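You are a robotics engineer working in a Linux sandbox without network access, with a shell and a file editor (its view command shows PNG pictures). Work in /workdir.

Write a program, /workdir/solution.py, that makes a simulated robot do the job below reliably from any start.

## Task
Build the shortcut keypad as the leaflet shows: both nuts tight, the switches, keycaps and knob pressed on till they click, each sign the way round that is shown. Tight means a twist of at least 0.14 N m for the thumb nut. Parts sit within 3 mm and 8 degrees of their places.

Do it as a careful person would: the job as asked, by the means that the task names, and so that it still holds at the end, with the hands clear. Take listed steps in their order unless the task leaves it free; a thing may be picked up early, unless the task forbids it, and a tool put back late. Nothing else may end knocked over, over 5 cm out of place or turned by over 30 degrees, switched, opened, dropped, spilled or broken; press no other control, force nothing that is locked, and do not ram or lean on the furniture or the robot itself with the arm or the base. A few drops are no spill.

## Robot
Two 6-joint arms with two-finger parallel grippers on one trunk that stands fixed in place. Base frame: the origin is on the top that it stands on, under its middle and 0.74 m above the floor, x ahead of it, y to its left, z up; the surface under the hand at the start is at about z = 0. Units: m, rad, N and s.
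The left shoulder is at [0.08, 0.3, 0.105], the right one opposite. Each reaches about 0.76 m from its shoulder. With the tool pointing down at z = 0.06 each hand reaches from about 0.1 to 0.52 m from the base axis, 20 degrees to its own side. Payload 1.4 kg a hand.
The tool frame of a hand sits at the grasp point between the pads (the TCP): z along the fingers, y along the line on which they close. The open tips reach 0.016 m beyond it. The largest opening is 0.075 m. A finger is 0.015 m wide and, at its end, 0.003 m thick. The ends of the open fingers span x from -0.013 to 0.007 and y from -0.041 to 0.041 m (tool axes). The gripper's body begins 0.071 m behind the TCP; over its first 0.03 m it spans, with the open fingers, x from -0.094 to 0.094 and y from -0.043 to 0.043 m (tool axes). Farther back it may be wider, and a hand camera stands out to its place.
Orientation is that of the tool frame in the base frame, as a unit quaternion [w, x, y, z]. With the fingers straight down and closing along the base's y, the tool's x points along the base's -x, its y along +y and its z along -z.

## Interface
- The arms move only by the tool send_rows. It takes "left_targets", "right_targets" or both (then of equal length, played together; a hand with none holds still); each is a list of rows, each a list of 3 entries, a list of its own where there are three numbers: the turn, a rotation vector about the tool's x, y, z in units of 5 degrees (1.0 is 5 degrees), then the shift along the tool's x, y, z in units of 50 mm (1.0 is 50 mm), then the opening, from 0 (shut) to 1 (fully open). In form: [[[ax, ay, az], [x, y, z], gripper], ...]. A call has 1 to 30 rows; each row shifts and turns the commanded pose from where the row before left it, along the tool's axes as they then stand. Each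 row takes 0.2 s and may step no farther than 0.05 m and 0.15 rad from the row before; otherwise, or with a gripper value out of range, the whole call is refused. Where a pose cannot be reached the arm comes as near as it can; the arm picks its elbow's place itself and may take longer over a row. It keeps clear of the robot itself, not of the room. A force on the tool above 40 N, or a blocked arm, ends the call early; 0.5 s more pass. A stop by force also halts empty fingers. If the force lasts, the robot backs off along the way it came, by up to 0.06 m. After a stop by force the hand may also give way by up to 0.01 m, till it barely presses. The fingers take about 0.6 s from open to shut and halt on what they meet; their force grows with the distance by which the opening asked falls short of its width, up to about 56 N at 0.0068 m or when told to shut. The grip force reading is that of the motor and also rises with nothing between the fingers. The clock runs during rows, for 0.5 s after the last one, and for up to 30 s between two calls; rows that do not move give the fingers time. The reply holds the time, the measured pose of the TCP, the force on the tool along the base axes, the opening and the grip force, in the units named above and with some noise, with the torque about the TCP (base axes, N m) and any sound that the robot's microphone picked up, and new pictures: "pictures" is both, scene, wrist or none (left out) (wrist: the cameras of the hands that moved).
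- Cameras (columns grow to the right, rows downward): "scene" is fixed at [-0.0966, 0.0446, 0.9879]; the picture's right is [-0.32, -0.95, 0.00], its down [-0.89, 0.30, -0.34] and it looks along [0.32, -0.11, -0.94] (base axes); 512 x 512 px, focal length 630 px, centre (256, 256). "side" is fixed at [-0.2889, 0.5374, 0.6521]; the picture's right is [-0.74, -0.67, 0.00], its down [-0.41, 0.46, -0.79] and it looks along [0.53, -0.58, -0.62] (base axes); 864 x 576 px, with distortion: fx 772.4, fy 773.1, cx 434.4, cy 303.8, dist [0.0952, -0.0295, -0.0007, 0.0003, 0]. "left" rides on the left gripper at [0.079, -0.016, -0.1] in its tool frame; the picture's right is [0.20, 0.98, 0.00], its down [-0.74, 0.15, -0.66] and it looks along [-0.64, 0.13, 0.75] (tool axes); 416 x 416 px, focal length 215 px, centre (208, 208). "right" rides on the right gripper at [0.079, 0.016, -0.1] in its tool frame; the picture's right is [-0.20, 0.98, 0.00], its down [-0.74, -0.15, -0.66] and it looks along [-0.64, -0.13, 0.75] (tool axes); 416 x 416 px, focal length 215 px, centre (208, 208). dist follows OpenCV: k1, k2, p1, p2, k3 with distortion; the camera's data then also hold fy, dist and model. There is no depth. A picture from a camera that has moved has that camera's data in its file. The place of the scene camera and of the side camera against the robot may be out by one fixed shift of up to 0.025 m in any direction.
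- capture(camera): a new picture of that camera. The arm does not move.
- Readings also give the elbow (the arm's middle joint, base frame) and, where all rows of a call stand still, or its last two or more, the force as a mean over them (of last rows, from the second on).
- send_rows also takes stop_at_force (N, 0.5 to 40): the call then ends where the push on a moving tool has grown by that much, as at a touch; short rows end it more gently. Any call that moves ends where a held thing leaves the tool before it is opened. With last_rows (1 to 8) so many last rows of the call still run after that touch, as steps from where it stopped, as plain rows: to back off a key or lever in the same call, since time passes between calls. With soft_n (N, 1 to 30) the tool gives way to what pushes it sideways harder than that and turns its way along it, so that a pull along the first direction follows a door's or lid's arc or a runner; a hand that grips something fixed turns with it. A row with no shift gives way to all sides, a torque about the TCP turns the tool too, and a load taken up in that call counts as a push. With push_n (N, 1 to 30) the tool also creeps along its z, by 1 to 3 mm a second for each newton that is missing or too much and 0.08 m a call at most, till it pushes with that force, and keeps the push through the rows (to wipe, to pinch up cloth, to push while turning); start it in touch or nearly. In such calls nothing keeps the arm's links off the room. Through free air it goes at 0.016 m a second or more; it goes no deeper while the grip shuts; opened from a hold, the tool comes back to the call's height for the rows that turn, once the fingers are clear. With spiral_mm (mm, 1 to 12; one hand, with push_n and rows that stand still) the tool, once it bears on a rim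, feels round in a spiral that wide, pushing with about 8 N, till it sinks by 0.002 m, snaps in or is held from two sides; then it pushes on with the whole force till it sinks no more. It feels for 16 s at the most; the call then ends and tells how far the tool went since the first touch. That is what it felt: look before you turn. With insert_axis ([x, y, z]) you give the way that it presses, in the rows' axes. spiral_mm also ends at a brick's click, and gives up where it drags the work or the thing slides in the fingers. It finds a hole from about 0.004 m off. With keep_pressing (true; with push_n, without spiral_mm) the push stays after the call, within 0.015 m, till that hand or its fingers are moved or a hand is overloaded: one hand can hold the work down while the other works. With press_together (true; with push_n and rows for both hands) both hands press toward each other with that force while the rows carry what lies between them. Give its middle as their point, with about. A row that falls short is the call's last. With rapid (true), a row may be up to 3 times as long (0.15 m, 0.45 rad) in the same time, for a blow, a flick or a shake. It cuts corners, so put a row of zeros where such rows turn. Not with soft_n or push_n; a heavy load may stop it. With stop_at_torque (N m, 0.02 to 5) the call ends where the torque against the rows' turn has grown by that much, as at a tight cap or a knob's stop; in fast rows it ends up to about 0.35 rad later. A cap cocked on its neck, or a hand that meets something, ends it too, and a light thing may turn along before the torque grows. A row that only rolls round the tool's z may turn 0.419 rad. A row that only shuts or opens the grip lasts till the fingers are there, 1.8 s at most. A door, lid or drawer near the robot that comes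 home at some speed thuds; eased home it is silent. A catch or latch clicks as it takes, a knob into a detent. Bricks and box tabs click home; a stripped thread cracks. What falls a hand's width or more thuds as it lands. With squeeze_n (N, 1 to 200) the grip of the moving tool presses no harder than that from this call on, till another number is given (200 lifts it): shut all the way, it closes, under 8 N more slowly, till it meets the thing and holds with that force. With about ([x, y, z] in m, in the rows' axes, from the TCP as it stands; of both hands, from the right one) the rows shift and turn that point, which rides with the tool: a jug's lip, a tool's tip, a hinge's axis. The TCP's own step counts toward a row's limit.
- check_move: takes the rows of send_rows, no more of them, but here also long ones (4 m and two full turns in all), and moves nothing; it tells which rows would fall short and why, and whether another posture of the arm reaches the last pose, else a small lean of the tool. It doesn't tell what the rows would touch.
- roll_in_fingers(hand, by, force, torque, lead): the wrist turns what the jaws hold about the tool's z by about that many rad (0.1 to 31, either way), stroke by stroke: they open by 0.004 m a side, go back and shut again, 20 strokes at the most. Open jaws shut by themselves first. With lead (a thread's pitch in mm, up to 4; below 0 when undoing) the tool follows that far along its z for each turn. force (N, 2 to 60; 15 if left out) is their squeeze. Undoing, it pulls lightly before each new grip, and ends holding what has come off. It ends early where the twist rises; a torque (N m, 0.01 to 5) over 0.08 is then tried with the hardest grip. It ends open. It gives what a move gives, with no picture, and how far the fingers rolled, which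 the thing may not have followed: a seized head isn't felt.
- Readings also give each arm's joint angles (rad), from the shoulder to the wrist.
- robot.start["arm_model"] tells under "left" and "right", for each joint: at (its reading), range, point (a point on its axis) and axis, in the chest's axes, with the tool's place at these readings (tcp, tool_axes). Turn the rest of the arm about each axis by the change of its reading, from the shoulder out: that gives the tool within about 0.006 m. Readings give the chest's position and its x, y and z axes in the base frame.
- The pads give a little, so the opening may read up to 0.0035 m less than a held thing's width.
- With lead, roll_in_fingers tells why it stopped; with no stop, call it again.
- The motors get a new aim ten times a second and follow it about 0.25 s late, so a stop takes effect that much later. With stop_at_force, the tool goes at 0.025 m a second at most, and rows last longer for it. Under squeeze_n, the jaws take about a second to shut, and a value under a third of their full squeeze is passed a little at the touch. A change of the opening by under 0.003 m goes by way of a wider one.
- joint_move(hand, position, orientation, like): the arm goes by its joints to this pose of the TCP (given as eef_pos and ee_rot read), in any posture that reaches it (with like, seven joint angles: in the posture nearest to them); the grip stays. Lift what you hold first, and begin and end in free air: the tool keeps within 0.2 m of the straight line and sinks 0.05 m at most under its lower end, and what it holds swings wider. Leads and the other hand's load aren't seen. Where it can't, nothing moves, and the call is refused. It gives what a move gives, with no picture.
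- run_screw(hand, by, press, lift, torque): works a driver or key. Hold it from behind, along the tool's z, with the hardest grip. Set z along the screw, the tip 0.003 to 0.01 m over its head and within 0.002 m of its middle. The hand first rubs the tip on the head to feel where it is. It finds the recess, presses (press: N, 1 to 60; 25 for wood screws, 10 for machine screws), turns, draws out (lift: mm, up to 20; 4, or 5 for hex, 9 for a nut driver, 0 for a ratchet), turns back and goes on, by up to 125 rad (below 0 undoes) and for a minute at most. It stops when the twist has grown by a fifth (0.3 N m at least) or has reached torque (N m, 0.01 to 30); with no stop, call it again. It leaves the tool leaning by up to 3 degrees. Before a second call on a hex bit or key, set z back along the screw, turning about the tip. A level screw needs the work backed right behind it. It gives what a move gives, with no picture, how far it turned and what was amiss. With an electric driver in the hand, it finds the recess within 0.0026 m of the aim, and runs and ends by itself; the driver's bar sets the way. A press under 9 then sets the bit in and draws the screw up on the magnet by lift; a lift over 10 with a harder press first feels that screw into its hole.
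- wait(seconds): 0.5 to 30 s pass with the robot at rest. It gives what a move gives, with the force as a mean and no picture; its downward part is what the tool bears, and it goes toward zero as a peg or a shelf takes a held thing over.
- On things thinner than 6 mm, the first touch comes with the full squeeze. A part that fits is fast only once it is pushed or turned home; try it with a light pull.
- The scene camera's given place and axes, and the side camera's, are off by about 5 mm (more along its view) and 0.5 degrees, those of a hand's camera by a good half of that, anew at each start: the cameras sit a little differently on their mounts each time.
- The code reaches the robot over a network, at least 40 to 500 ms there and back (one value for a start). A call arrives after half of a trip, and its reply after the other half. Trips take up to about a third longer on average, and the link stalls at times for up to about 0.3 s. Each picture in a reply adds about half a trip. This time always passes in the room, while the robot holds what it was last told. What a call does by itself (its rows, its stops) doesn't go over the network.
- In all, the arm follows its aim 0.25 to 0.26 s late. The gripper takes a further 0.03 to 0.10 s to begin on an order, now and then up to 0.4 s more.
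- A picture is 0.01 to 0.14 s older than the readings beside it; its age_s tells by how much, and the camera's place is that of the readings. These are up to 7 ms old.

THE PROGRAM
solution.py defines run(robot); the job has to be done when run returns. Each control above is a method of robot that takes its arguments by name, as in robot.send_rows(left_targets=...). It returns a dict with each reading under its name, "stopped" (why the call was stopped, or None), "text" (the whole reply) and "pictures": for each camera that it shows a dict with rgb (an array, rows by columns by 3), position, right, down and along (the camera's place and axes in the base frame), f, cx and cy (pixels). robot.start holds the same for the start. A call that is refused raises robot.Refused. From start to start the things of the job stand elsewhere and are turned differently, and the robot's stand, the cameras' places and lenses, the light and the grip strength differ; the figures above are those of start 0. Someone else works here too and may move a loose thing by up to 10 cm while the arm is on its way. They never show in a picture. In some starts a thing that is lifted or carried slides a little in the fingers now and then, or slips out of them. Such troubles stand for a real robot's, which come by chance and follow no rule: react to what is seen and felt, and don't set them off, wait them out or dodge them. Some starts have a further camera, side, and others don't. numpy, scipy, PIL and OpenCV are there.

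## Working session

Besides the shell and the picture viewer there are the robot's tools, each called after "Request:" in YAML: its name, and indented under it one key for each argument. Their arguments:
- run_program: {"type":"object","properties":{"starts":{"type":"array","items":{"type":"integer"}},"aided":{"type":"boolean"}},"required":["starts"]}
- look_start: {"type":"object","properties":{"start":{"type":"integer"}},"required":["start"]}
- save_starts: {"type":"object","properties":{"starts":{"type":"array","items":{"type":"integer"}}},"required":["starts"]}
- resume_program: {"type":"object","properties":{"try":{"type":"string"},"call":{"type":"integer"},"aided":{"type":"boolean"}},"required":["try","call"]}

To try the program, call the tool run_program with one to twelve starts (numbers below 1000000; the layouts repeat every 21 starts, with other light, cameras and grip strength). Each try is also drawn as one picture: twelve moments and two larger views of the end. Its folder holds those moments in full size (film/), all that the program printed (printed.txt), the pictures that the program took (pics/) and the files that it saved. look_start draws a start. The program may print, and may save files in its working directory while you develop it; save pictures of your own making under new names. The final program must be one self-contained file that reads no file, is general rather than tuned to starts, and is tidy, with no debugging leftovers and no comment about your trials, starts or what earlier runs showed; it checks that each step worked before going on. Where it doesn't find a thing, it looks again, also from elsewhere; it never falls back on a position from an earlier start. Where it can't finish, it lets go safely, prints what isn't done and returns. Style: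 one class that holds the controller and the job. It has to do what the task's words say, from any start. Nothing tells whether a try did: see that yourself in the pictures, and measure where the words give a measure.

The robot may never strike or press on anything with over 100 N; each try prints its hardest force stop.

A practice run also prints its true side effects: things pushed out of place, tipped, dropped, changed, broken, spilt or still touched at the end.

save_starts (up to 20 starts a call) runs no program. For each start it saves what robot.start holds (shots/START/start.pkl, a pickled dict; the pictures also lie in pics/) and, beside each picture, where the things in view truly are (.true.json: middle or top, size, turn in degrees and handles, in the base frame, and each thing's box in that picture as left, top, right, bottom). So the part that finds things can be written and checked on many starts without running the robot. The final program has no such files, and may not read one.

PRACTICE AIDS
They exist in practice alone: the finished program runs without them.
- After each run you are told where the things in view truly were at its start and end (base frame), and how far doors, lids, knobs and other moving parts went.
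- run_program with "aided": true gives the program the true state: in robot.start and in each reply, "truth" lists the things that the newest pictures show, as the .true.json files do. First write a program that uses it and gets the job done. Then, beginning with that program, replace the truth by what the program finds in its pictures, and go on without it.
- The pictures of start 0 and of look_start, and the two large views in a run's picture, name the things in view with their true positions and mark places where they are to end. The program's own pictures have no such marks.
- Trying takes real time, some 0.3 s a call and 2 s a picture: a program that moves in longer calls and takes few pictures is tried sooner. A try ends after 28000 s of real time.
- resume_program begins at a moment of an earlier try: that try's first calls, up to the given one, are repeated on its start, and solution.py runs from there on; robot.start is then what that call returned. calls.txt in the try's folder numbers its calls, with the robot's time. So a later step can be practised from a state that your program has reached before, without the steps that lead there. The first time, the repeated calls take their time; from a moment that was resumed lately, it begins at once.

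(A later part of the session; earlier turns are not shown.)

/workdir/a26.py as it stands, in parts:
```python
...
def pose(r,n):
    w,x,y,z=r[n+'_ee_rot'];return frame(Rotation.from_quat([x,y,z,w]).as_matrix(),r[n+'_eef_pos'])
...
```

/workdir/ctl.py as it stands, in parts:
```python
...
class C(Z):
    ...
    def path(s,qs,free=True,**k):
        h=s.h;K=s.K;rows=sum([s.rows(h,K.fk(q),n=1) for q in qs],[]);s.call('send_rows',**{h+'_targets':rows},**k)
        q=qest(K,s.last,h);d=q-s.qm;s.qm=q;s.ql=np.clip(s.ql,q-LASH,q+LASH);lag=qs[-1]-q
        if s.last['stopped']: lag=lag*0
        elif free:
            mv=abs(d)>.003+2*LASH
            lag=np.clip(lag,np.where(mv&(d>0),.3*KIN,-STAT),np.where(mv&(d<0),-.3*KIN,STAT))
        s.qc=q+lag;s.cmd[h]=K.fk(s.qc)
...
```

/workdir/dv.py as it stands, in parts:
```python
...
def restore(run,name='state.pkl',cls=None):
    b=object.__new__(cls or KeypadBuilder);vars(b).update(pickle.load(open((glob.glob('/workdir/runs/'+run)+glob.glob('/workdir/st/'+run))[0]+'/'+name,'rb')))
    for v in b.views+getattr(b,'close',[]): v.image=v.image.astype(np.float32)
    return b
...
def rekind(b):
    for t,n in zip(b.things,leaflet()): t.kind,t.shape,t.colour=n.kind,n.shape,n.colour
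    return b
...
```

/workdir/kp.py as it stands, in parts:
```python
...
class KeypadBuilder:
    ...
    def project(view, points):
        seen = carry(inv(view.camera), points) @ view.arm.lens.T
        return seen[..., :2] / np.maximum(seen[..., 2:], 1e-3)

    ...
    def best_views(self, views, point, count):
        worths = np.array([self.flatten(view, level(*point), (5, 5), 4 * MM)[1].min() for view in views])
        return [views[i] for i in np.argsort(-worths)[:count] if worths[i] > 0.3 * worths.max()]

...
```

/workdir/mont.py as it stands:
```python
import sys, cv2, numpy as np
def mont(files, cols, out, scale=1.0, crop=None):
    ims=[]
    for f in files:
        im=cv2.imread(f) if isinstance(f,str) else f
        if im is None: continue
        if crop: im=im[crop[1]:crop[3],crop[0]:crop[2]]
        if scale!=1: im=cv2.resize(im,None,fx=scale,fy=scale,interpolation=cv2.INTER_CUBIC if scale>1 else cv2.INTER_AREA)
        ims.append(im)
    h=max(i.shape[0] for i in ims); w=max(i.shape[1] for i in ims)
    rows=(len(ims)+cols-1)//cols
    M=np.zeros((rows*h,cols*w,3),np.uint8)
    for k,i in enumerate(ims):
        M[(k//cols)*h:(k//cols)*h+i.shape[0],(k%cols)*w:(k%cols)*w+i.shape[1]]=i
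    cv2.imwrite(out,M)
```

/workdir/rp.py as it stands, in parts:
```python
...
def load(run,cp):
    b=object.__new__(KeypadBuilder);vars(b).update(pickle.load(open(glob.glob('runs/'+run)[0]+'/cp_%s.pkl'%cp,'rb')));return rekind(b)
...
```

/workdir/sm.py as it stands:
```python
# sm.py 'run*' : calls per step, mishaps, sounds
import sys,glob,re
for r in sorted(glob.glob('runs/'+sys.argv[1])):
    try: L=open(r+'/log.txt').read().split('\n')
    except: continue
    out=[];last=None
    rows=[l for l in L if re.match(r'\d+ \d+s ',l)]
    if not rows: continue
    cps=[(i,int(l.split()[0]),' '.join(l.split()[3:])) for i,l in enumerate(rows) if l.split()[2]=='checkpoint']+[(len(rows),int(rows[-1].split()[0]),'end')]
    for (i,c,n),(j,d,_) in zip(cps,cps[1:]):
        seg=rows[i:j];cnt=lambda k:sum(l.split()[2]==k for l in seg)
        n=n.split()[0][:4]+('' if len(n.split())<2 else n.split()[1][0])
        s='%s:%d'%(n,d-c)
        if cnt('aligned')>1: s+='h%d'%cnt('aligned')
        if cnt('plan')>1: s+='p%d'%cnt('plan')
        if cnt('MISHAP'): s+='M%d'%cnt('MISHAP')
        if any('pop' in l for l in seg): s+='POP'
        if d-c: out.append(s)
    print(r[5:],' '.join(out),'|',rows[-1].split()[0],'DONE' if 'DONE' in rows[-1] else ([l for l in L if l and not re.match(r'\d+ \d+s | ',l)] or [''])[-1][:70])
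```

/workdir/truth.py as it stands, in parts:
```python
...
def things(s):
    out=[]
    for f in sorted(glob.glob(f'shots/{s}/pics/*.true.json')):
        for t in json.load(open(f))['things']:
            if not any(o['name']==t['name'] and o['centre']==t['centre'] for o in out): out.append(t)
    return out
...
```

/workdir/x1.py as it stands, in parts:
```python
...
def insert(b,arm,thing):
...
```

```bash
cd /workdir; cat runs/057_start84/log.txt | cut -c1-200 | grep -v trim | head -60; for s in 79 81 83 95 78; do echo == $s; sed -n '/checkpoint board/,/checkpoint plate/p' runs/053_start$s/log.txt | grep -E 'studs|load|sunk|eased|descend|gap' | cut -c1-120 | head -24; done
```

```text
32 76s plan board right True 1.5 1.00 2 [210.8 -10.9]
34 81s keypad 0.44 [-0.8 -0.4 -1.3 0.2 -0.3 0.0] #0
35 84s studs [0.8 -0.4 -0.1 -1.5 1.0 0.7] 0.43 #1
35 84s studs [-0.0 -0.1 0.1 0.0 0.0 -0.0] #2
37 87s confirm board 0.42 [-0.1 0.3 -2.5] #3
42 92s descend -3.0 4.0 4.1
46 97s before 0.41 [0.2 -1.2 -1.3 -1.8 1.3 0.9] #4
47 99s gap 11.0 [0.0 0.6 0.2] | z10-28 t0
50 104s load 0.42 [-0.6 -0.6 -0.0 -0.3 -0.1 -0.3] #5 | z51-73 t1
51 105s aligned [-1.2 0.9 5.9 1.1 0.5 0.2] | z40-69 t3
52 106s descend -0.39 4.0 4.2
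52 106s TRY 0 0 2.5 [0.4 0.0 -0.0] [208. -21.] z37-56 t0
57 116s rub 2 [0.5 -0.0 -0.1] 3.1 [0.5 0.2 -0.0] 3.5 [0.5 0.2 0.1] 3.3 [0.5 0.3 -0.0] 4.5 [0.3 0.3 0.0] 3.6 [209. -21.] z37-56 t0
62 125s rub 3.5 [0.7 0.6 0.1] 5.2 [0.7 0.8 -0.2] 3.6 [0.6 0.5 -0.1] 4.0 [0.9 1.1 -0.2] 4.6 [0.9 1.4 -0.1] 3.4 [210. -21.] z37-56 t0
67 134s rub 5 [-0.2 0.2 0.1] 2.6 [1.2 1.6 0.2] 2.6 [0.8 1.7 0.2] 3.1 [0.8 1.1 0.2] 3.6 [1.0 2.1 -0.1] 4.5 [212. -22.] z37-56 t1
72 143s rub 6.5 [-1.5 0.0 0.0] 4.4 [1.9 4.0 0.2] 0.70 [0.4 3.0 0.0] 2.9 [0.3 2.6 0.3] 4.8 [1.0 3.2 -0.1] 4.3 [213. -21.] z36-57 t1
74 146s rub 8 [-2.4 -1.0 -0.1] 3.4 [0.6 -0.8 -2.7] -0.30 [208. -20.] z33-60 t3
74 146s END [95.6 -0.8 16.3] [208. -20.] z33-60 t3
76 149s load 0.43 [0.9 0.1 -1.1 0.9 -0.4 0.4] #6 | z45-63 t0
84 158s aligned [-1.8 1.2 7.8 1.4 1.0 0.4] | z41-72 t4
85 159s descend -1.00 4.0 3.6
85 159s TRY 0 0 2.5 [-0.2 1.3 0.6] [210. -20.] z37-61 t2
86 165s rub 2 [-0.0 1.9 0.6] 2.8 [211. -20.] z37-60 t1
87 171s rub 3.5 [1.3 4.3 0.4] 2.3 [214. -22.] z37-59 t1
88 177s rub 5 [2.0 5.0 0.5] 2.6 [215. -23.] z37-57 t1
89 182s rub 6.5 [2.6 5.3 0.5] 1.4 [216. -24.] z37-57 t1
90 188s rub 8 [3.1 7.5 0.6] 1.3 [219. -24.] z37-57 t1
90 188s END [98.1 7.5 19.5] [219. -24.] z37-57 t1
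92 190s load 0.44 [0.2 0.1 -1.1 1.0 -0.5 0.2] #7 | z44-63 t1
97 196s aligned [-1.9 1.4 8.7 1.5 1.1 0.4] | z42-73 t4
98 198s descend -1.4 4.0 4.2
98 198s TRY 1.5 0 2.5 [-0.0 0.9 1.0] [209. -22.] z37-62 t2
99 204s rub 2 [-0.3 1.0 1.1] 3.0 [210. -22.] z37-61 t2
100 210s rub 3.5 [0.5 2.6 0.8] 3.5 [212. -23.] z37-60 t1
101 215s rub 5 [1.5 3.6 0.8] 2.6 [214. -24.] z37-60 t1
102 221s rub 6.5 [2.2 5.0 1.0] 2.7 [216. -25.] z37-60 t1
103 227s rub 8 [3.5 3.8 0.6] 3.4 [214. -26.] z36-58 t1
103 227s END [100.0 3.8 19.5] [214. -26.] z36-58 t1
105 229s load 0.44 [-0.0 -0.1 -0.4 0.4 -0.3 -0.2] #8 | z42-62 t1
113 238s aligned [-1.6 0.7 6.8 1.1 0.7 0.0] | z40-72 t4
114 239s descend -1.6 4.0 5.1
114 239s TRY -1.5 0 4 [0.1 -0.3 1.1] [209. -19.] z37-62 t2
115 245s rub 2 [-0.2 -0.4 1.2] 4.0 [209. -19.] z37-62 t2
116 251s rub 3.5 [-0.2 -0.2 1.1] 4.0 [210. -19.] z37-62 t2
117 257s rub 5 [0.8 1.5 0.9] 4.6 [213. -21.] z37-62 t2
118 263s rub 6.5 [2.4 4.1 0.8] 4.5 [216. -22.] z37-60 t1
119 268s rub 8 [1.7 3.0 0.7] 3.8 [215. -21.] z37-59 t1
119 268s END [95.2 3.0 19.6] [215. -21.] z37-59 t1
121 271s load 0.45 [-0.0 0.1 -0.9 0.8 -0.3 0.0] #9 | z45-64 t0
124 274s aligned [-1.3 0.7 7.2 1.3 0.9 0.1] | z40-72 t4
126 277s descend 5.0 6.5 0.10
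126 277s TRY 0 -3 4 [-0.1 0.5 -5.0] [207. -20.] z30-56 t2
126 277s END [94.8 -2.5 14.0] [207. -20.] z30-56 t2
128 280s load 0.45 [-0.0 -0.0 0.3 -0.4 0.2 0.0] #10 | z42-63 t1
133 285s aligned [-1.8 1.0 8.9 1.5 1.1 0.3] | z42-74 t4
134 287s descend -1.3 4.0 4.6
134 287s TRY 1.5 -2 1.5 [-0.3 0.7 0.8] [208. -21.] z36-64 t3
135 293s rub 2 [-0.4 0.8 1.2] 2.3 [208. -22.] z36-64 t3
136 299s rub 3.5 [1.0 2.9 1.3] 1.8 [211. -24.] z36-64 t3
137 305s rub 5 [-1.7 1.0 -1.6] -1.6 [208. -20.] z34-63 t3
== 79
65 124s descend -1.2 6.5 4.7
74 133s gap 10.7 [1.5 -1.0 0.3] | z0-18 t0
86 152s studs [0.8 -0.3 -0.5 -0.9 1.2 0.6] -0.03 #3
86 152s studs [0.1 -0.1 -0.0 0.0 0.0 -0.0] #4
92 160s descend -0.51 4.0 5.5
96 165s gap 11.0 [-1.2 0.1 1.2] | z0-18 t0
99 170s load 0.46 [-0.6 -0.2 -0.8 0.2 0.3 -0.1] #7 | z57-77 t1
105 176s descend -1.9 4.0 4.0
105 176s sunk [-0.4 -0.2 1.5 0.6 0.1 -0.5] | z36-60 t2
107 178s load 0.48 [0.0 0.0 -0.2 0.2 -0.1 -0.1] #8 | z40-64 t2
119 192s descend 0.23 9.0 4.6
119 192s sunk [0.1 -0.8 -0.7 0.9 -0.9 -0.2] | z37-56 t1
121 194s load 0.47 [-0.0 -0.0 -0.4 0.2 -0.2 0.0] #9 | z47-68 t1
127 201s descend -1.3 6.5 4.5
127 201s sunk [2.9 1.3 1.0 -0.2 0.1 -0.2] | z37-59 t1
129 203s load 0.46 [0.0 -0.0 -0.2 0.3 -0.2 -0.1] #10 | z47-68 t1
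137 212s descend -1.1 6.5 4.5
137 212s sunk [-0.5 -0.5 0.6 -0.2 -0.4 -0.2] | z37-57 t1
139 214s load 0.47 [0.1 0.1 -0.3 0.3 -0.2 0.1] #11 | z43-64 t1
147 223s descend -0.72 6.5 5.3
147 223s sunk [0.2 -0.1 0.2 0.1 -0.6 -0.1] | z37-56 t1
149 225s load 0.47 [-0.0 0.0 -0.3 0.3 -0.3 0.0] #12 | z44-65 t1
157 234s descend -0.46 6.5 4.4
157 234s sunk [0.3 0.1 0.0 0.6 -1.0 -0.5] | z37-56 t1
== 81
35 106s studs [0.1 -0.3 -0.2 -0.6 0.1 0.1] -6.3 #1
35 106s studs [-0.1 -0.1 -0.1 0.0 0.0 -0.0] #2
41 112s descend 0.38 4.0 3.8
44 115s gap 10.9 [-0.1 1.1 -0.9] | z10-28 t0
47 119s load 0.46 [-0.0 -0.0 0.0 -0.2 0.4 -0.3] #5 | z47-70 t2
52 124s descend 0.13 4.0 5.0
52 124s sunk [-0.2 -0.3 -0.6 -0.5 -0.5 0.3] | z36-56 t1
54 126s load 0.48 [0.2 0.0 0.0 0.1 0.5 0.1] #6 | z37-58 t1
65 135s descend 0.77 4.0 3.7
65 135s sunk [0.0 -0.3 -1.1 -0.5 -0.8 0.3] | z34-56 t1
67 137s load 0.47 [0.1 0.0 -0.1 0.0 0.1 0.2] #7 | z37-58 t1
76 146s descend 0.37 4.0 3.6
76 146s sunk [0.6 -1.2 -0.7 -0.7 -0.9 0.2] | z37-55 t0
78 147s load 0.47 [-0.1 -0.1 0.8 -0.6 -0.2 -0.1] #8 | z42-63 t1
87 156s descend 10.2 6.5 -0.80
87 156s sunk [1.2 -2.3 -10.1 -1.4 -1.3 0.1] | z25-47 t1
91 161s eased [0.1 -1.6 0.5 -0.2 -0.4 -0.0] [] | z18-37 t1
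102 176s descend -2.0 4.0 6.2
113 194s descend -0.79 4.0 3.4
== 83
35 108s studs [0.4 -0.4 0.1 -0.6 0.8 0.5] -0.31 #1
35 108s studs [-0.2 0.1 0.1 0.0 -0.0 -0.0] #2
41 114s descend 0.14 4.0 4.2
44 118s gap 10.9 [-1.2 0.7 -1.5] | z10-28 t0
47 121s load 0.49 [-0.1 -0.1 0.7 -0.8 0.4 -0.5] #5 | z49-73 t2
53 127s descend -0.28 4.0 5.6
53 127s sunk [0.1 0.2 -0.3 -0.3 -0.4 -0.0] | z36-55 t1
55 129s load 0.50 [0.0 0.0 -0.3 0.3 0.0 -0.0] #6 | z38-58 t1
58 133s descend 0.01 4.0 5.0
58 133s sunk [0.1 0.5 -0.5 -0.3 -0.7 -0.2] | z36-55 t1
60 134s load 0.50 [-0.1 -0.0 0.0 0.0 -0.2 -0.1] #7 | z40-59 t1
70 144s descend -0.62 4.0 5.5
70 144s sunk [0.1 0.1 0.1 -0.3 -0.4 -0.2] | z37-55 t1
72 146s load 0.50 [0.2 0.1 -0.3 0.2 0.3 0.2] #8 | z39-59 t0
79 153s descend -0.35 4.0 6.5
79 153s sunk [-0.5 -0.1 -0.3 -0.0 -0.5 0.2] | z37-55 t1
81 155s load 0.51 [0.2 -0.0 -0.0 0.0 -0.5 0.2] #9 | z37-57 t1
87 161s descend -0.50 4.0 4.1
87 161s sunk [0.1 0.4 0.1 -0.2 -0.3 -0.1] | z36-56 t1
89 163s load 0.51 [0.1 0.0 -0.4 0.4 -0.1 0.1] #10 | z39-59 t1
99 173s descend 4.4 4.0 1.3
99 173s sunk [-0.9 -1.0 -4.6 -0.3 -0.6 0.0] | z31-56 t2
103 177s eased [-0.1 -2.2 4.8 0.0 -0.3 0.1] [] | z17-57 t6
111 190s descend -5.7 4.0 6.6
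== 95
38 114s studs [0.2 -0.5 -0.0 -0.7 -0.3 -0.1] 0.74 #1
38 114s studs [0.7 -0.4 -0.0 -0.0 -0.0 -0.0] #2
44 121s descend -0.68 4.0 4.6
47 126s gap 11.1 [-0.9 -0.3 0.1] | z10-28 t0
50 130s load 0.46 [-0.0 -0.1 -0.3 -1.2 0.2 -0.0] #5 | z52-73 t2
56 137s descend 1.1 4.0 4.1
56 137s sunk [0.1 0.3 -1.5 0.3 -0.3 -0.0] | z37-55 t0
58 139s load 0.45 [0.3 -0.1 1.9 1.4 -1.4 -0.2] #6 | z41-61 t1
63 145s descend 0.52 4.0 4.4
63 145s sunk [0.3 1.2 -1.0 0.5 -0.1 0.0] | z37-56 t2
65 147s load 0.46 [0.0 -0.1 0.8 -1.1 -0.8 -0.0] #7 | z42-62 t1
70 154s descend 0.76 6.5 6.5
70 154s sunk [-1.0 0.5 -1.4 -1.3 -0.3 0.2] | z36-56 t1
72 156s load 0.46 [0.3 0.0 2.0 0.2 -1.9 0.1] #8 | z43-62 t1
84 169s descend 1.1 4.0 3.8
84 169s sunk [-0.4 -0.3 -1.5 -0.3 -0.1 -0.1] | z37-55 t0
86 171s load 0.46 [0.0 -0.1 1.1 0.1 -0.9 -0.1] #9 | z42-61 t1
89 175s descend 0.79 4.0 3.7
89 175s sunk [-0.7 -0.6 -1.2 -0.7 0.0 0.0] | z37-55 t1
91 177s load 0.46 [0.1 -0.1 0.8 0.1 -0.7 -0.1] #10 | z41-62 t1
97 184s descend 1.4 4.0 3.5
97 184s sunk [0.1 -0.4 -1.8 -0.9 -0.0 0.3] | z32-56 t2
99 187s load 0.46 [-0.1 0.0 -0.8 -0.0 0.7 0.0] #11 | z39-63 t2
108 197s descend 0.90 6.5 5.5
== 78
36 117s studs [0.7 -1.4 -0.6 -0.5 0.3 0.1] 0.20 #1
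36 117s studs [-0.0 -0.1 0.1 -0.0 0.0 0.0] #2
43 130s descend 0.07 6.5 4.5
46 134s gap 10.9 [-1.3 0.5 -0.6] | z0-18 t0
49 141s load 0.52 [-0.2 -0.1 -0.7 0.1 -0.2 -0.1] #5 | z54-74 t1
57 150s descend 0.78 4.0 4.2
57 150s sunk [-7.1 -1.2 -1.2 0.8 -0.9 -0.1] | z37-55 t0
59 153s load 0.52 [0.1 0.1 0.9 0.9 -0.2 -0.0] #6 | z46-66 t1
72 168s descend 5.3 6.5 0.10
72 168s sunk [-0.7 1.3 -5.3 1.1 0.2 -0.3] | z30-56 t2
76 172s load 0.52 [0.1 0.2 2.4 2.7 -0.2 -0.2] #7 | z44-72 t3
83 181s descend 4.8 4.0 -1.3
83 181s sunk [-1.9 -0.1 -4.7 0.3 1.0 -0.2] | z31-52 t1
87 187s eased [-1.1 0.5 0.6 0.1 0.1 0.0] [] | z18-37 t1
97 201s descend 0.26 6.5 6.0
107 220s descend -0.22 4.0 3.6
```

```bash
cd /workdir; cat vf.py; for d in runs/053* runs/043*; do echo -n "${d#runs/} "; sed -n '/checkpoint board/,/checkpoint plate/p' $d/log.txt | grep -E 'eased' | cut -d' ' -f3- | cut -c1-80 | tr '\n' ' '; echo; done; python vf.py '053_start83:2,5,6' 3 3
```

```text
# vf.py run idxs cols zoom [half] : overlays of logged fits
from dv import *
from mont import mont
b=object.__new__(KeypadBuilder)
def ov(f,z=2,half=None,dots=True):
    name,call,v,sh,P=f[:5];px,seen=b.visible(v,sh,P);im=v.image
    if half: c=px.mean(0).round();o=c-half;im=cv2.getRectSubPix(im,(2*half+1,2*half+1),tuple(map(float,c)))
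    else: o=np.zeros(2);im=im[:300]
    im=cv2.resize(im,None,fx=z,fy=z,interpolation=cv2.INTER_LANCZOS4);im=(255*(im/255.)**.8).astype(np.uint8)
    if dots:
      for u in px[seen]: cv2.circle(im,tuple(((u-o+.5)*z).astype(int).tolist()),1,(255,0,255),-1)
    cv2.putText(im,'%s %d'%(name,call),(3,14),0,.5,(255,255,0),1);return im[...,::-1]
def fits(run): return pickle.load(open(glob.glob('runs/'+run)[0]+'/fits.pkl','rb'))
if __name__=='__main__':
    ims=[]
    for item in sys.argv[1].split('+'):
        run,idx=item.split(':');F=fits(run);ims+=[ov(F[i],float(sys.argv[3]),int(sys.argv[4]) if len(sys.argv)>4 else None) for i in map(int,idx.split(','))]
    mont(ims,int(sys.argv[2]),'view/a.png')
053_start76 eased [0.1 0.5 -0.2 0.5 0.1 0.2] [] | z18-37 t1 
053_start77 eased [-0.5 -0.9 4.3 -0.2 0.0 0.1] [] | z17-57 t6 
053_start78 eased [-1.1 0.5 0.6 0.1 0.1 0.0] [] | z18-37 t1 
053_start79 eased [-2.0 -1.8 5.6 0.0 -0.1 -0.3] [] | z17-56 t6 
053_start80 eased [-0.7 -1.4 4.6 -0.2 0.1 -0.1] [] | z17-57 t6 
053_start81 eased [0.1 -1.6 0.5 -0.2 -0.4 -0.0] [] | z18-37 t1 
053_start82 
053_start83 eased [-0.1 -2.2 4.8 0.0 -0.3 0.1] [] | z17-57 t6 eased [-1.6 2.2 3.2 0.1 -0.1 -0.0] [] | z37-56 t1 eased [0.1 -0.6 2.0 0.2 0.1 -0.1] [] | z17-41 t2 
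053_start84 eased [-0.3 -2.8 4.6 0.1 0.1 0.2] [] | z17-56 t6 
053_start85 eased [-0.6 0.5 -0.3 0.2 0.1 0.0] [] | z18-37 t2 
053_start88 eased [-1.3 -0.4 0.2 0.1 0.0 -0.0] [] | z17-37 t2 
053_start95 
043_start64 eased [-1.5 -0.2 3.9 0.5 3.3 0.1] 0.42 [] 
043_start65 eased [0.5 -1.0 -3.2 -3.4 -2.9 0.0] 0.09 [] 
043_start66 eased [-0.1 0.4 1.5 -0.4 2.3 -0.4] 0.36 [] 
043_start67 eased [0.3 0.1 -1.1 -1.6 -0.7 0.1] 0.47 [] 
043_start68 eased [-1.7 -2.8 7.8 -5.9 4.1 0.6] 0.58 [] 
043_start74 eased [0.3 -0.8 3.5 -3.1 -0.7 -0.3] 0.04 [] 
```

View /workdir/view/a.png

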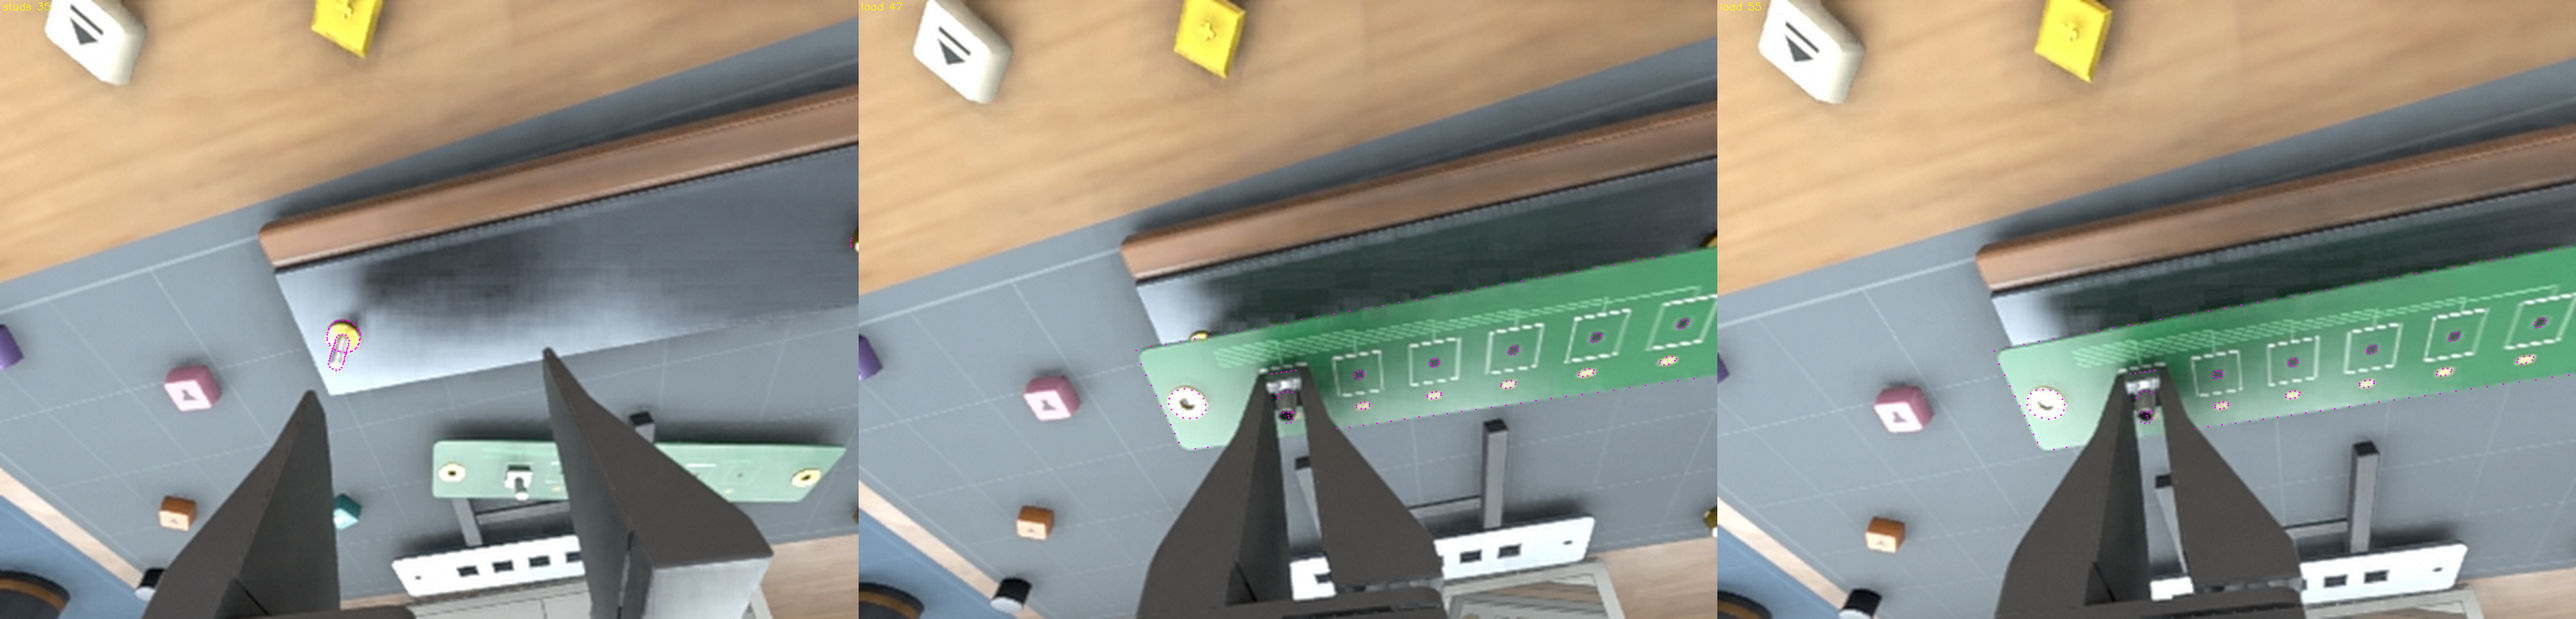

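```bash
cd /workdir; cat > g2.py <<'E'
import sys;sys.path.insert(0,'/workdir')
from dv import *
from collections import Counter
C=Counter();K=Counter()
for d in sorted(glob.glob('runs/0[45]*')):
    try: L=pickle.load(open(d+'/log.pkl','rb'))
    except Exception: continue
    seq=[]
    for i,(n,k,r) in enumerate(L):
        for key in r: K[key]+=1
        if r.get('heard'): C[(n,r['heard'])]+=1;seq.append('%d:%s'%(i,r['heard']))
    if '053' in d: print(d[5:],' | '.join(seq))
print(C);print(K)
E
python g2.py; python sm.py '053*'
```

```text
053_start76 
053_start77 392:snap | 394:pop | 422:snap | 425:pop | 456:snap | 459:pop | 488:snap | 490:pop | 529:snap | 532:pop | 539:snap | 543:pop | 553:snap | 556:pop | 563:snap | 567:pop | 574:snap | 578:pop | 584:snap | 588:pop | 633:snap | 644:snap | 655:snap | 666:snap | 675:snap | 776:snap | 886:snap | 940:snap | 979:snap
053_start78 450:snap | 452:pop | 496:snap | 498:pop | 533:snap | 535:pop | 630:snap | 632:pop | 670:snap | 672:pop | 679:snap | 682:pop | 688:snap | 697:snap | 700:pop | 705:snap | 707:pop | 708:pop | 715:snap | 731:pop | 755:snap | 764:snap | 775:snap | 784:snap | 792:snap
053_start79 540:snap | 543:pop | 571:snap | 574:pop | 609:snap | 612:pop | 656:snap | 659:pop | 694:snap | 697:pop | 705:snap | 713:snap | 716:pop | 721:snap | 724:pop | 729:snap | 732:pop | 739:snap | 748:pop | 791:snap | 801:snap | 810:snap | 818:snap
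053_start80 
053_start81 493:snap | 495:pop | 547:snap | 550:pop | 589:snap | 592:pop | 639:snap | 641:pop | 696:snap | 698:pop | 704:snap | 707:pop | 714:snap | 717:pop | 723:snap | 734:snap | 738:pop | 745:snap | 748:pop | 755:pop | 791:snap | 802:snap | 813:snap | 821:snap | 834:snap
053_start82 
053_start83 
053_start84 
053_start85 
053_start88 403:snap | 405:pop | 452:snap | 455:pop | 488:snap | 490:pop | 523:snap | 525:pop | 557:snap | 559:pop | 568:snap | 571:pop | 581:snap | 584:pop | 591:snap | 594:pop | 601:snap | 612:snap | 613:pop | 647:pop | 654:snap | 664:snap | 675:snap | 686:snap | 697:snap | 962:snap | 963:pop
053_start95 
Counter({('send_rows', 'snap'): 144, ('send_rows', 'pop'): 90, ('send_rows', 'pop, snap'): 1})
Counter({'stopped': 15620, 'text': 15620, 'truth': 15620, 'clock': 13048, 'left_eef_pos': 13048, 'left_ee_rot': 13048, 'left_wrist_force': 13048, 'left_ft_torque': 13048, 'left_finger_gap': 13048, 'left_finger_force': 13048, 'left_joint angles': 13048, 'left_elbow': 13048, 'right_eef_pos': 13048, 'right_ee_rot': 13048, 'right_wrist_force': 13048, 'right_ft_torque': 13048, 'right_finger_gap': 13048, 'right_finger_force': 13048, 'right_joint angles': 13048, 'right_elbow': 13048, 'chest position': 13048, 'chest axes': 13048, "left joints allow a turn about the tool's z of": 7037, "right joints allow a turn about the tool's z of": 5989, 'every row is in reach': 2250, 'left_mean force': 1317, 'right_mean force': 1317, 'stops so far': 1061, 'heard': 235, 'left hand would fall short': 203, 'right hand would fall short': 119, 'right hand out of reach, approached as far as the arm can': 40, 'arm_model': 36, 'stopped in row 8 (right hand)': 14, 'stopped in row 3 (left hand)': 13, 'left hand out of reach, approached as far as the arm can': 7, 'stopped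 in row 8 (left hand)': 7, 'stopped in row 3 (right hand)': 6, 'stopped in row 1 (right hand)': 4, 'stopped in row 7 (left hand)': 3, 'stopped in row 4 (left hand)': 2, 'stopped in row 1 (left hand)': 2, 'stopped in row 2 (left hand)': 1, 'stopped in row 2 (right hand)': 1, 'stopped in row 5 (left hand)': 1, 'stopped in row 14 (left hand)': 1, 'stopped in row 6 (right hand)': 1, 'stopped in row 7 (right hand)': 1, 'stopped in row 19 (right hand)': 1})
053_start76 boar:50 plat:51 firsn:119 secon:412p10M10 | 662 kp.Stuck: the second nut could not be fitted
053_start77 boar:56 plat:55 firsn:103 secon:117 reds:34POP blues:31POP yells:34POP grees:31POP brows:42POP fastr:199POP tealk:48p2 orank:110p3M2 purpk:55p3 pinkk:38 creak:17 | 1000 
053_start78 boar:80h3 plat:51 firsn:110 secon:149p2 reds:33POP blues:46POP yells:37POP grees:97p3M1POP brows:40POP fastr:291POP tealk:35p2 | 999 
053_start79 boar:177h8p2 plat:52 firsn:123h2 secon:119 reds:43POP blues:31POP yells:38POP grees:46POP brows:39POP fastr:299POP | 997 
053_start80 boar:73h2 plat:338p10M9 | 441 kp.Stuck: the plate could not be fitted
053_start81 boar:86h4 plat:58 firsn:109 secon:163p2 reds:50POP blues:55p2POP yells:42POP grees:49h2POP brows:57h2POP fastr:295POP | 994 
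053_start83 boar:291h13p4M3 plat:47 firsn:126 secon:316p10M9 | 810 kp.Stuck: the second nut could not be fitted
053_start84 boar:550h46p5M5 | 580 kp.Stuck: the board is nowhere to be seen
053_start85 boar:54 plat:50 firsn:242p2 secon:397p10M10 | 773 kp.Stuck: the second nut could not be fitted
053_start88 boar:59 plat:49 firsn:111 secon:121h2 reds:36POP blues:49POP yells:36POP grees:35POP brows:34POP fastr:339POP tealk:67p3POP orank:19M1POP | 985 
053_start95 boar:102h10M1 | 132 Refused: row 1 steps farther than a row can; nothing moved
```

```bash
cd /workdir; grep -H -B2 -A3 -E 'slipped|leaves|left the' runs/0[45]*/log.txt | cut -c1-190 | sed 's#runs/##; s#/log.txt##' | head -70; grep -H MISHAP runs/0[45]*/log.txt | sed 's#runs/##; s#/log.txt:# #' | cut -d' ' -f1,5-12 | sort | uniq -c
```

```text
040_start64-           ~~~~~~~~~^^^^^^^^^^^^^^^^^^^^^^^^^^^^^^^^^^^^^^^^^^^^^^^^^^^^^^^^^^^^^^^^^
040_start64-  File "/workdir/kp.py", line 416, in send
040_start64:    raise Mishap('the %s slipped out of the fingers' % arm.load.name)
040_start64:kp.Mishap: the board slipped out of the fingers
--
040_start74-  File "/workdir/kp.py", line 418, in send
040_start74-    raise Mishap('the %s arm was stopped: %s' % (arm.name, self.reply['stopped']))
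040_start74:kp.Mishap: the right arm was stopped: stopped in row 1 (right hand): the held thing left the tool; the commanded pose is now the measured one
--
043_start68-523 792s before 0.45 [0.4 -0.7 -0.1 0.0 0.0 0.1] #72
043_start68-524 794s gap 17.3 [-0.5 5.7 15.6]
043_start68:527 799s MISHAP the teal keycap slipped out of the fingers []
043_start68-542 819s plan teal keycap left True 1.4 0.00 2 [223.5 382.7]
043_start68-544 826s confirm teal keycap 0.47 [0.6 1.3 0.1] #73
043_start68-546 826s plan teal keycap left True 5.0 0.00 2 [223.5 382.7]
--
053_start80-121 214s before 0.72 [0.1 -0.1 0.6 0.1 -0.1 -0.1] #13
053_start80-122 215s gap 47.5 [1.9 0.0 6.9] | z10-14 t0
053_start80:125 219s MISHAP the plate slipped out of the fingers [] | z0-23 t19 [320.0 -20.0]
053_start80-145 257s plan plate left True 11.2 0.00 2 [264.5 2.5]
053_start80-147 263s keypad 0.49 [-0.5 -0.2 -3.3 1.6 1.6 0.2] #14
053_start80-148 264s studs [-0.2 -0.2 0.3 -0.5 0.2 0.0] -9.4 #15
--
053_start88-981 1353s before 0.52 [-0.1 -0.6 -0.0 -0.0 -0.0 0.2] #96
053_start88-982 1355s gap 17.2 [-0.5 0.4 0.1] | z0-11 t0
053_start88:985 1361s MISHAP the orange keycap slipped out of the fingers ['snap', 'pop'] | z0-11 t0 [330.0 -31.0]
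      1 043_start64 the first nut does not go in []
      1 043_start64 the yellow switch does not go in []
      1 043_start65 the right arm was stopped: stopped in row
      2 043_start67 the board does not go in []
     10 043_start67 the fingers missed the second nut []
      3 043_start68 the fingers missed the pink keycap []
      1 043_start68 the left arm was stopped: stopped in row
      1 043_start68 the teal keycap slipped out of the fingers
     10 053_start76 the fingers missed the second nut [] |
      2 053_start77 the fingers missed the orange keycap ['snap'] |
      1 053_start78 the fingers missed the green switch ['snap', 'pop']
      1 053_start80 the fingers missed the plate [] | z5-19
      1 053_start80 the fingers missed the plate [] | z6-19
      1 053_start80 the fingers missed the plate [] | z8-16
      2 053_start80 the left arm was stopped: stopped in row
      1 053_start80 the plate slipped out of the fingers []
      3 053_start80 the right arm was stopped: stopped in row
      2 053_start83 the board does not sit in its place
      2 053_start83 the fingers do not come down beside the
      1 053_start83 the fingers missed the board [] | z13-40
      7 053_start83 the fingers missed the second nut [] |
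      4 053_start84 the board does not go in [] |
      1 053_start84 the board does not sit in its place
      4 053_start85 the fingers do not come down beside the
      6 053_start85 the fingers missed the second nut [] |
      1 053_start88 the orange keycap slipped out of the fingers
      1 053_start95 the board does not go in [] |
```

```bash
cd /workdir; cat > g3.py <<'E'
import sys;sys.path.insert(0,'/workdir')
from dv import *
for d in sorted(glob.glob('runs/0[45]*')):
    try: L=pickle.load(open(d+'/log.pkl','rb'))
    except Exception: continue
    # grips that ended with an empty hand while told shut
    n=0;ev=[]
    for side in('left','right'):
        prev=None
        for i,(nm,k,r) in enumerate(L):
            rows=k.get(side+'_targets')
            if nm!='send_rows' or not rows: continue
            g=r[side+'_finger_gap'];o=rows[-1][2]
            if o==0 and prev is not None and prev[0]==0 and prev[1]>.008 and g<prev[1]-.004: ev.append((i,side,round(prev[1]*1e3),round(g*1e3),r['stopped'],round(r[side+'_eef_pos'][2]*1e3),r.get('heard')))
            if o==0 and g>.008 and (prev is None or prev[0]>0) and k.get('squeeze_n')==40: n+=1
            prev=(o,g)
    print(d[5:],len(L),'grips',n,ev)
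E
python g3.py
```

```text
040_start63 322 grips 0 []
040_start64 44 grips 0 [(43, 'right', 11, 0, 'stopped in row 2 (right hand): the held thing left the tool; the commanded pose is now the measured one', 62, None)]
040_start66 154 grips 0 []
040_start74 101 grips 0 []
041_start63 53 grips 0 []
042_start63 58 grips 0 []
043_start64 1430 grips 4 []
043_start65 1323 grips 4 []
043_start66 108 grips 2 []
043_start67 738 grips 5 []
043_start68 797 grips 4 [(527, 'left', 17, 0, 'stopped in row 14 (left hand): the held thing left the tool; the commanded pose is now the measured one', 71, None)]
043_start74 119 grips 3 []
045_start68 128 grips 0 []
046_start68 79 grips 0 []
047_start68 21 grips 0 []
048_start68 55 grips 0 []
049_start68 153 grips 5 []
050_start68 232 grips 4 []
051_start68 210 grips 3 []
052_start68 275 grips 6 []
053_start76 677 grips 14 []
053_start77 1004 grips 22 []
053_start78 1002 grips 21 []
053_start79 1002 grips 19 []
053_start80 456 grips 7 [(125, 'right', 47, 25, 'stopped in row 8 (right hand): the held thing left the tool; the commanded pose is now the measured one', 98, None)]
053_start81 1004 grips 19 []
053_start82 31 grips 0 []
053_start83 824 grips 13 []
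053_start84 717 grips 5 []
053_start85 788 grips 11 []
053_start88 1004 grips 22 [(985, 'right', 17, 0, 'stopped in row 19 (right hand): the held thing left the tool; the commanded pose is now the measured one', 41, None)]
053_start95 137 grips 1 []
054_start68 23 grips 1 []
055_start68 255 grips 13 []
056_start68 186 grips 9 []
057_start84 110 grips 1 []
```

```bash
cd /workdir; ls runs/053_start76 runs/037_start64 st 2>/dev/null | tr '\n' ' '; ls *.py | tr '\n' ' '; python - <<'E'
import sys;sys.path.insert(0,'/workdir')
from dv import *
L=pickle.load(open('runs/053_start76/log.pkl','rb'))
for t in L[0][2]['truth'][:30]: print({k:v for k,v in t.items() if k not in('handles',)})
E
for s in 76 83 85; do grep -E 'nut' runs/053_start$s/log.txt | grep -E 'plan|confirm|checkp' | head -12| cut -c1-110; done
```

```text
runs/037_start64: calls.txt film film.png pics printed.txt solution.py state.pkl  runs/053_start76: calls.txt cp_board.pkl cp_first_nut.pkl cp_plate.pkl cp_second_nut.pkl film film.png fits.pkl log.pkl log.txt pics printed.txt solution.py state.pkl  st: x_63 x_64 x_65 x_66 x_67 x_68 x_69 x_70 x_71 x_72 x_73 x_74 x_75 a1.py a10.py a11.py a12.py a13.py a14.py a15.py a16.py a17.py a18.py a19.py a2.py a20.py a21.py a22.py a23.py a24.py a25.py a26.py a27.py a3.py a4.py a5.py a6.py a7.py a8.py a9.py ba.py base.py calib0.py ctl.py dev.py dv.py e1.py e2.py e3.py e4.py e5.py ed.py g1.py g2.py g3.py hop.py hs.py kp.py last.py lg.py lg2.py lr.py mont.py o1.py q1.py q2.py q3.py q4.py q5.py q6.py q7.py q8.py rp.py sm.py solution.py t1.py t10.py t11.py t12.py t13.py t14.py t15.py t16.py t17.py t18.py t19.py t2.py t20.py t21.py t22.py t3.py t4.py t5.py t6.py t7.py t8.py t9.py truth.py vf.py vis0.py x1.py x2.py x3.py {'name': 'keypad base', 'centre': [0.157, 0.022, 0.019], 'size':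 [0.226, 0.074, 0.037], 'yaw': 89.0, 'tilt': 0, 'foot_top_z': [0.0, 0.037]}
{'name': 'circuit board', 'centre': [0.302, -0.014, 0.019], 'size': [0.21, 0.044, 0.018], 'yaw': -103.0, 'tilt': 0, 'foot_top_z': [0.01, 0.028]}
{'name': 'switch plate', 'centre': [0.377, -0.05, 0.012], 'size': [0.214, 0.048, 0.004], 'yaw': -90.0, 'tilt': 0, 'foot_top_z': [0.01, 0.014]}
{'name': 'thumb nut', 'centre': [0.387, 0.142, 0.007], 'size': [0.02, 0.02, 0.013], 'yaw': 11.0, 'tilt': 0, 'foot_top_z': [0.0, 0.013]}
{'name': 'thumb nut', 'centre': [0.055, 0.135, 0.007], 'size': [0.02, 0.02, 0.013], 'yaw': 169.0, 'tilt': 0, 'foot_top_z': [0.0, 0.013]}
{'name': 'red key switch', 'centre': [0.165, 0.179, 0.008], 'size': [0.016, 0.016, 0.016], 'yaw': -162.0, 'tilt': 0, 'foot_top_z': [0.0, 0.016]}
{'name': 'blue key switch', 'centre': [0.098, 0.167, 0.008], 'size': [0.016, 0.016, 0.016], 'yaw': 20.0, 'tilt': 0, 'foot_top_z': [0.0, 0.016]}
{'name': 'yellow key switch', 'centre': [0.281, 0.263, 0.008], 'size': [0.016, 0.016, 0.016], 'yaw': -150.0, 'tilt': 0, 'foot_top_z': [0.0, 0.016]}
{'name': 'green key switch', 'centre': [0.302, 0.153, 0.008], 'size': [0.016, 0.016, 0.016], 'yaw': -16.0, 'tilt': 0, 'foot_top_z': [0.0, 0.016]}
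{'name': 'brown key switch', 'centre': [0.12, 0.203, 0.008], 'size': [0.016, 0.016, 0.016], 'yaw': 39.0, 'tilt': 0, 'foot_top_z': [0.0, 0.016]}
{'name': 'teal keycap', 'centre': [0.32, -0.369, 0.006], 'size': [0.018, 0.018, 0.011], 'yaw': 68.0, 'tilt': 0, 'foot_top_z': [0.0, 0.011]}
{'name': 'orange keycap', 'centre': [0.151, -0.141, 0.006], 'size': [0.018, 0.018, 0.011], 'yaw': 44.0, 'tilt': 0, 'foot_top_z': [0.0, 0.011]}
{'name': 'purple keycap', 'centre': [0.302, -0.328, 0.006], 'size': [0.018, 0.018, 0.011], 'yaw': -105.0, 'tilt': 0, 'foot_top_z': [0.0, 0.011]}
{'name': 'pink keycap', 'centre': [0.051, -0.143, 0.006], 'size': [0.018, 0.018, 0.011], 'yaw': -61.0, 'tilt': 0, 'foot_top_z': [0.0, 0.011]}
{'name': 'cream keycap', 'centre': [0.112, -0.215, 0.006], 'size': [0.018, 0.018, 0.011], 'yaw': -58.0, 'tilt': 0, 'foot_top_z': [0.0, 0.011]}
{'name': 'knurled knob', 'centre': [0.388, -0.194, 0.009], 'size': [0.022, 0.022, 0.017], 'yaw': -119.0, 'tilt': 0, 'foot_top_z': [0.0, 0.017]}
131 275s checkpoint first nut
133 275s plan first nut left True 0.55 0.00 2 [151.3 -68.8]
142 294s confirm first nut 0.37 [-0.5 -1.0 -0.1] #17
250 488s checkpoint second nut
310 578s plan second nut right False 7.5 2.5 2 [340.0 100.0]
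312 587s confirm second nut 0.31 [0.7 0.9 0.1] #23
336 625s plan second nut right True 6.8 0.00 2 [152.4 118.1]
350 661s confirm second nut 0.33 [-2.2 1.2 0.2] #26
376 701s plan second nut right True 6.2 0.00 2 [154.4 119.0]
387 733s confirm second nut 0.33 [0.3 0.4 -0.1] #29
413 773s plan second nut right True 5.2 0.00 2 [154.1 119.2]
422 803s confirm second nut 0.34 [-0.2 -0.3 0.1] #32
368 510s checkpoint first nut
372 516s plan first nut left True 0.48 0.00 2 [245.0 17.1]
383 531s confirm first nut 0.44 [0.1 0.7 -0.2] #49
494 698s checkpoint second nut
496 698s plan second nut left False 5.6 1.0 2 [300.0 80.0]
498 704s confirm second nut 0.14 [-1.0 0.3 0.0] #55
568 801s plan second nut right False 36.1 4.0 2 [300.0 80.0]
570 810s confirm second nut 0.34 [-0.9 5.2 0.0] #56
597 846s plan second nut right False 33.9 4.0 2 [300.0 80.0]
599 852s confirm second nut 0.31 [-1.7 5.5 0.1] #58
625 888s plan second nut right False 32.4 4.0 2 [300.0 80.0]
627 895s confirm second nut 0.31 [1.5 0.5 0.1] #60
134 232s checkpoint first nut
172 239s plan first nut left False 10.2 1.0 36 [280.0 -80.0]
174 252s confirm first nut 0.39 [0.6 1.1 0.5] #16
195 280s plan first nut right True 2.6 0.00 2 [124.8 -170.0]
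203 293s confirm first nut 0.44 [0.6 -0.8 -0.3] #19
376 538s checkpoint second nut
438 625s plan second nut right True 24.1 0.00 2 [121.9 19.2]
448 648s confirm second nut 0.23 [0.8 -1.7 0.3] #26
473 680s plan second nut right True 28.6 0.00 2 [120.6 20.2]
486 711s confirm second nut 0.34 [-3.9 1.3 0.0] #29
519 754s plan second nut right True 24.1 0.00 2 [120.9 20.0]
530 777s confirm second nut 0.27 [1.3 -2.0 0.4] #32
```

```bash
cd /workdir; cat > g4.py <<'E'
# crops of each true nut in the best 3 survey views
import sys;sys.path.insert(0,'/workdir')
from dv import *
from mont import mont
ims=[]
for run in ['053_start76','053_start83','053_start85','053_start82']:
    try: b=rekind(restore(run))
    except Exception as e: print(run,e);continue
    T=pickle.load(open('runs/'+run+'/log.pkl','rb'))[0][2]['truth']
    d=np.median([t.pose[:2,3]-[u for u in T if u['name'].split()[0]==t.name.split()[0]][0]['centre'][:2] for t in b.things[5:15] if t.pose is not None],0)
    print(run,d*1e3,[None if t.pose is None else (t.pose[:2,3]*1e3).round() for t in b.things[3:5]])
    for u in T:
        if u['name']=='thumb nut':
            p=np.r_[u['centre'][:2]+d,.006];print(p*1e3)
            V=b.best_views(b.views,p,3)
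            for v in (V*3)[:3]:
                c=b.project(v,p[None])[0];im=cv2.getRectSubPix(v.image.astype(np.uint8),(70,70),tuple(map(float,c)))
                ims.append(cv2.resize(im,None,fx=3,fy=3,interpolation=cv2.INTER_CUBIC)[...,::-1].copy())
mont(ims,6,'view/a.png')
E
python g4.py
```

```text
053_start76 [0.  2.4] [array([387., 144.]), None]
[387.  144.4   6. ]
[ 55.  137.4   6. ]
053_start83 [ 0.4 -0.7] [array([194., 134.]), array([438.,  91.])]
[195.4 133.3   6. ]
[438.4  90.3   6. ]
053_start85 [11.  -7.1] [array([171., 259.]), None]
[450.   75.9   6. ]
[164.  254.9   6. ]
053_start82 [Errno 2] No such file or directory: '/workdir/runs/053_start82/state.pkl'
```

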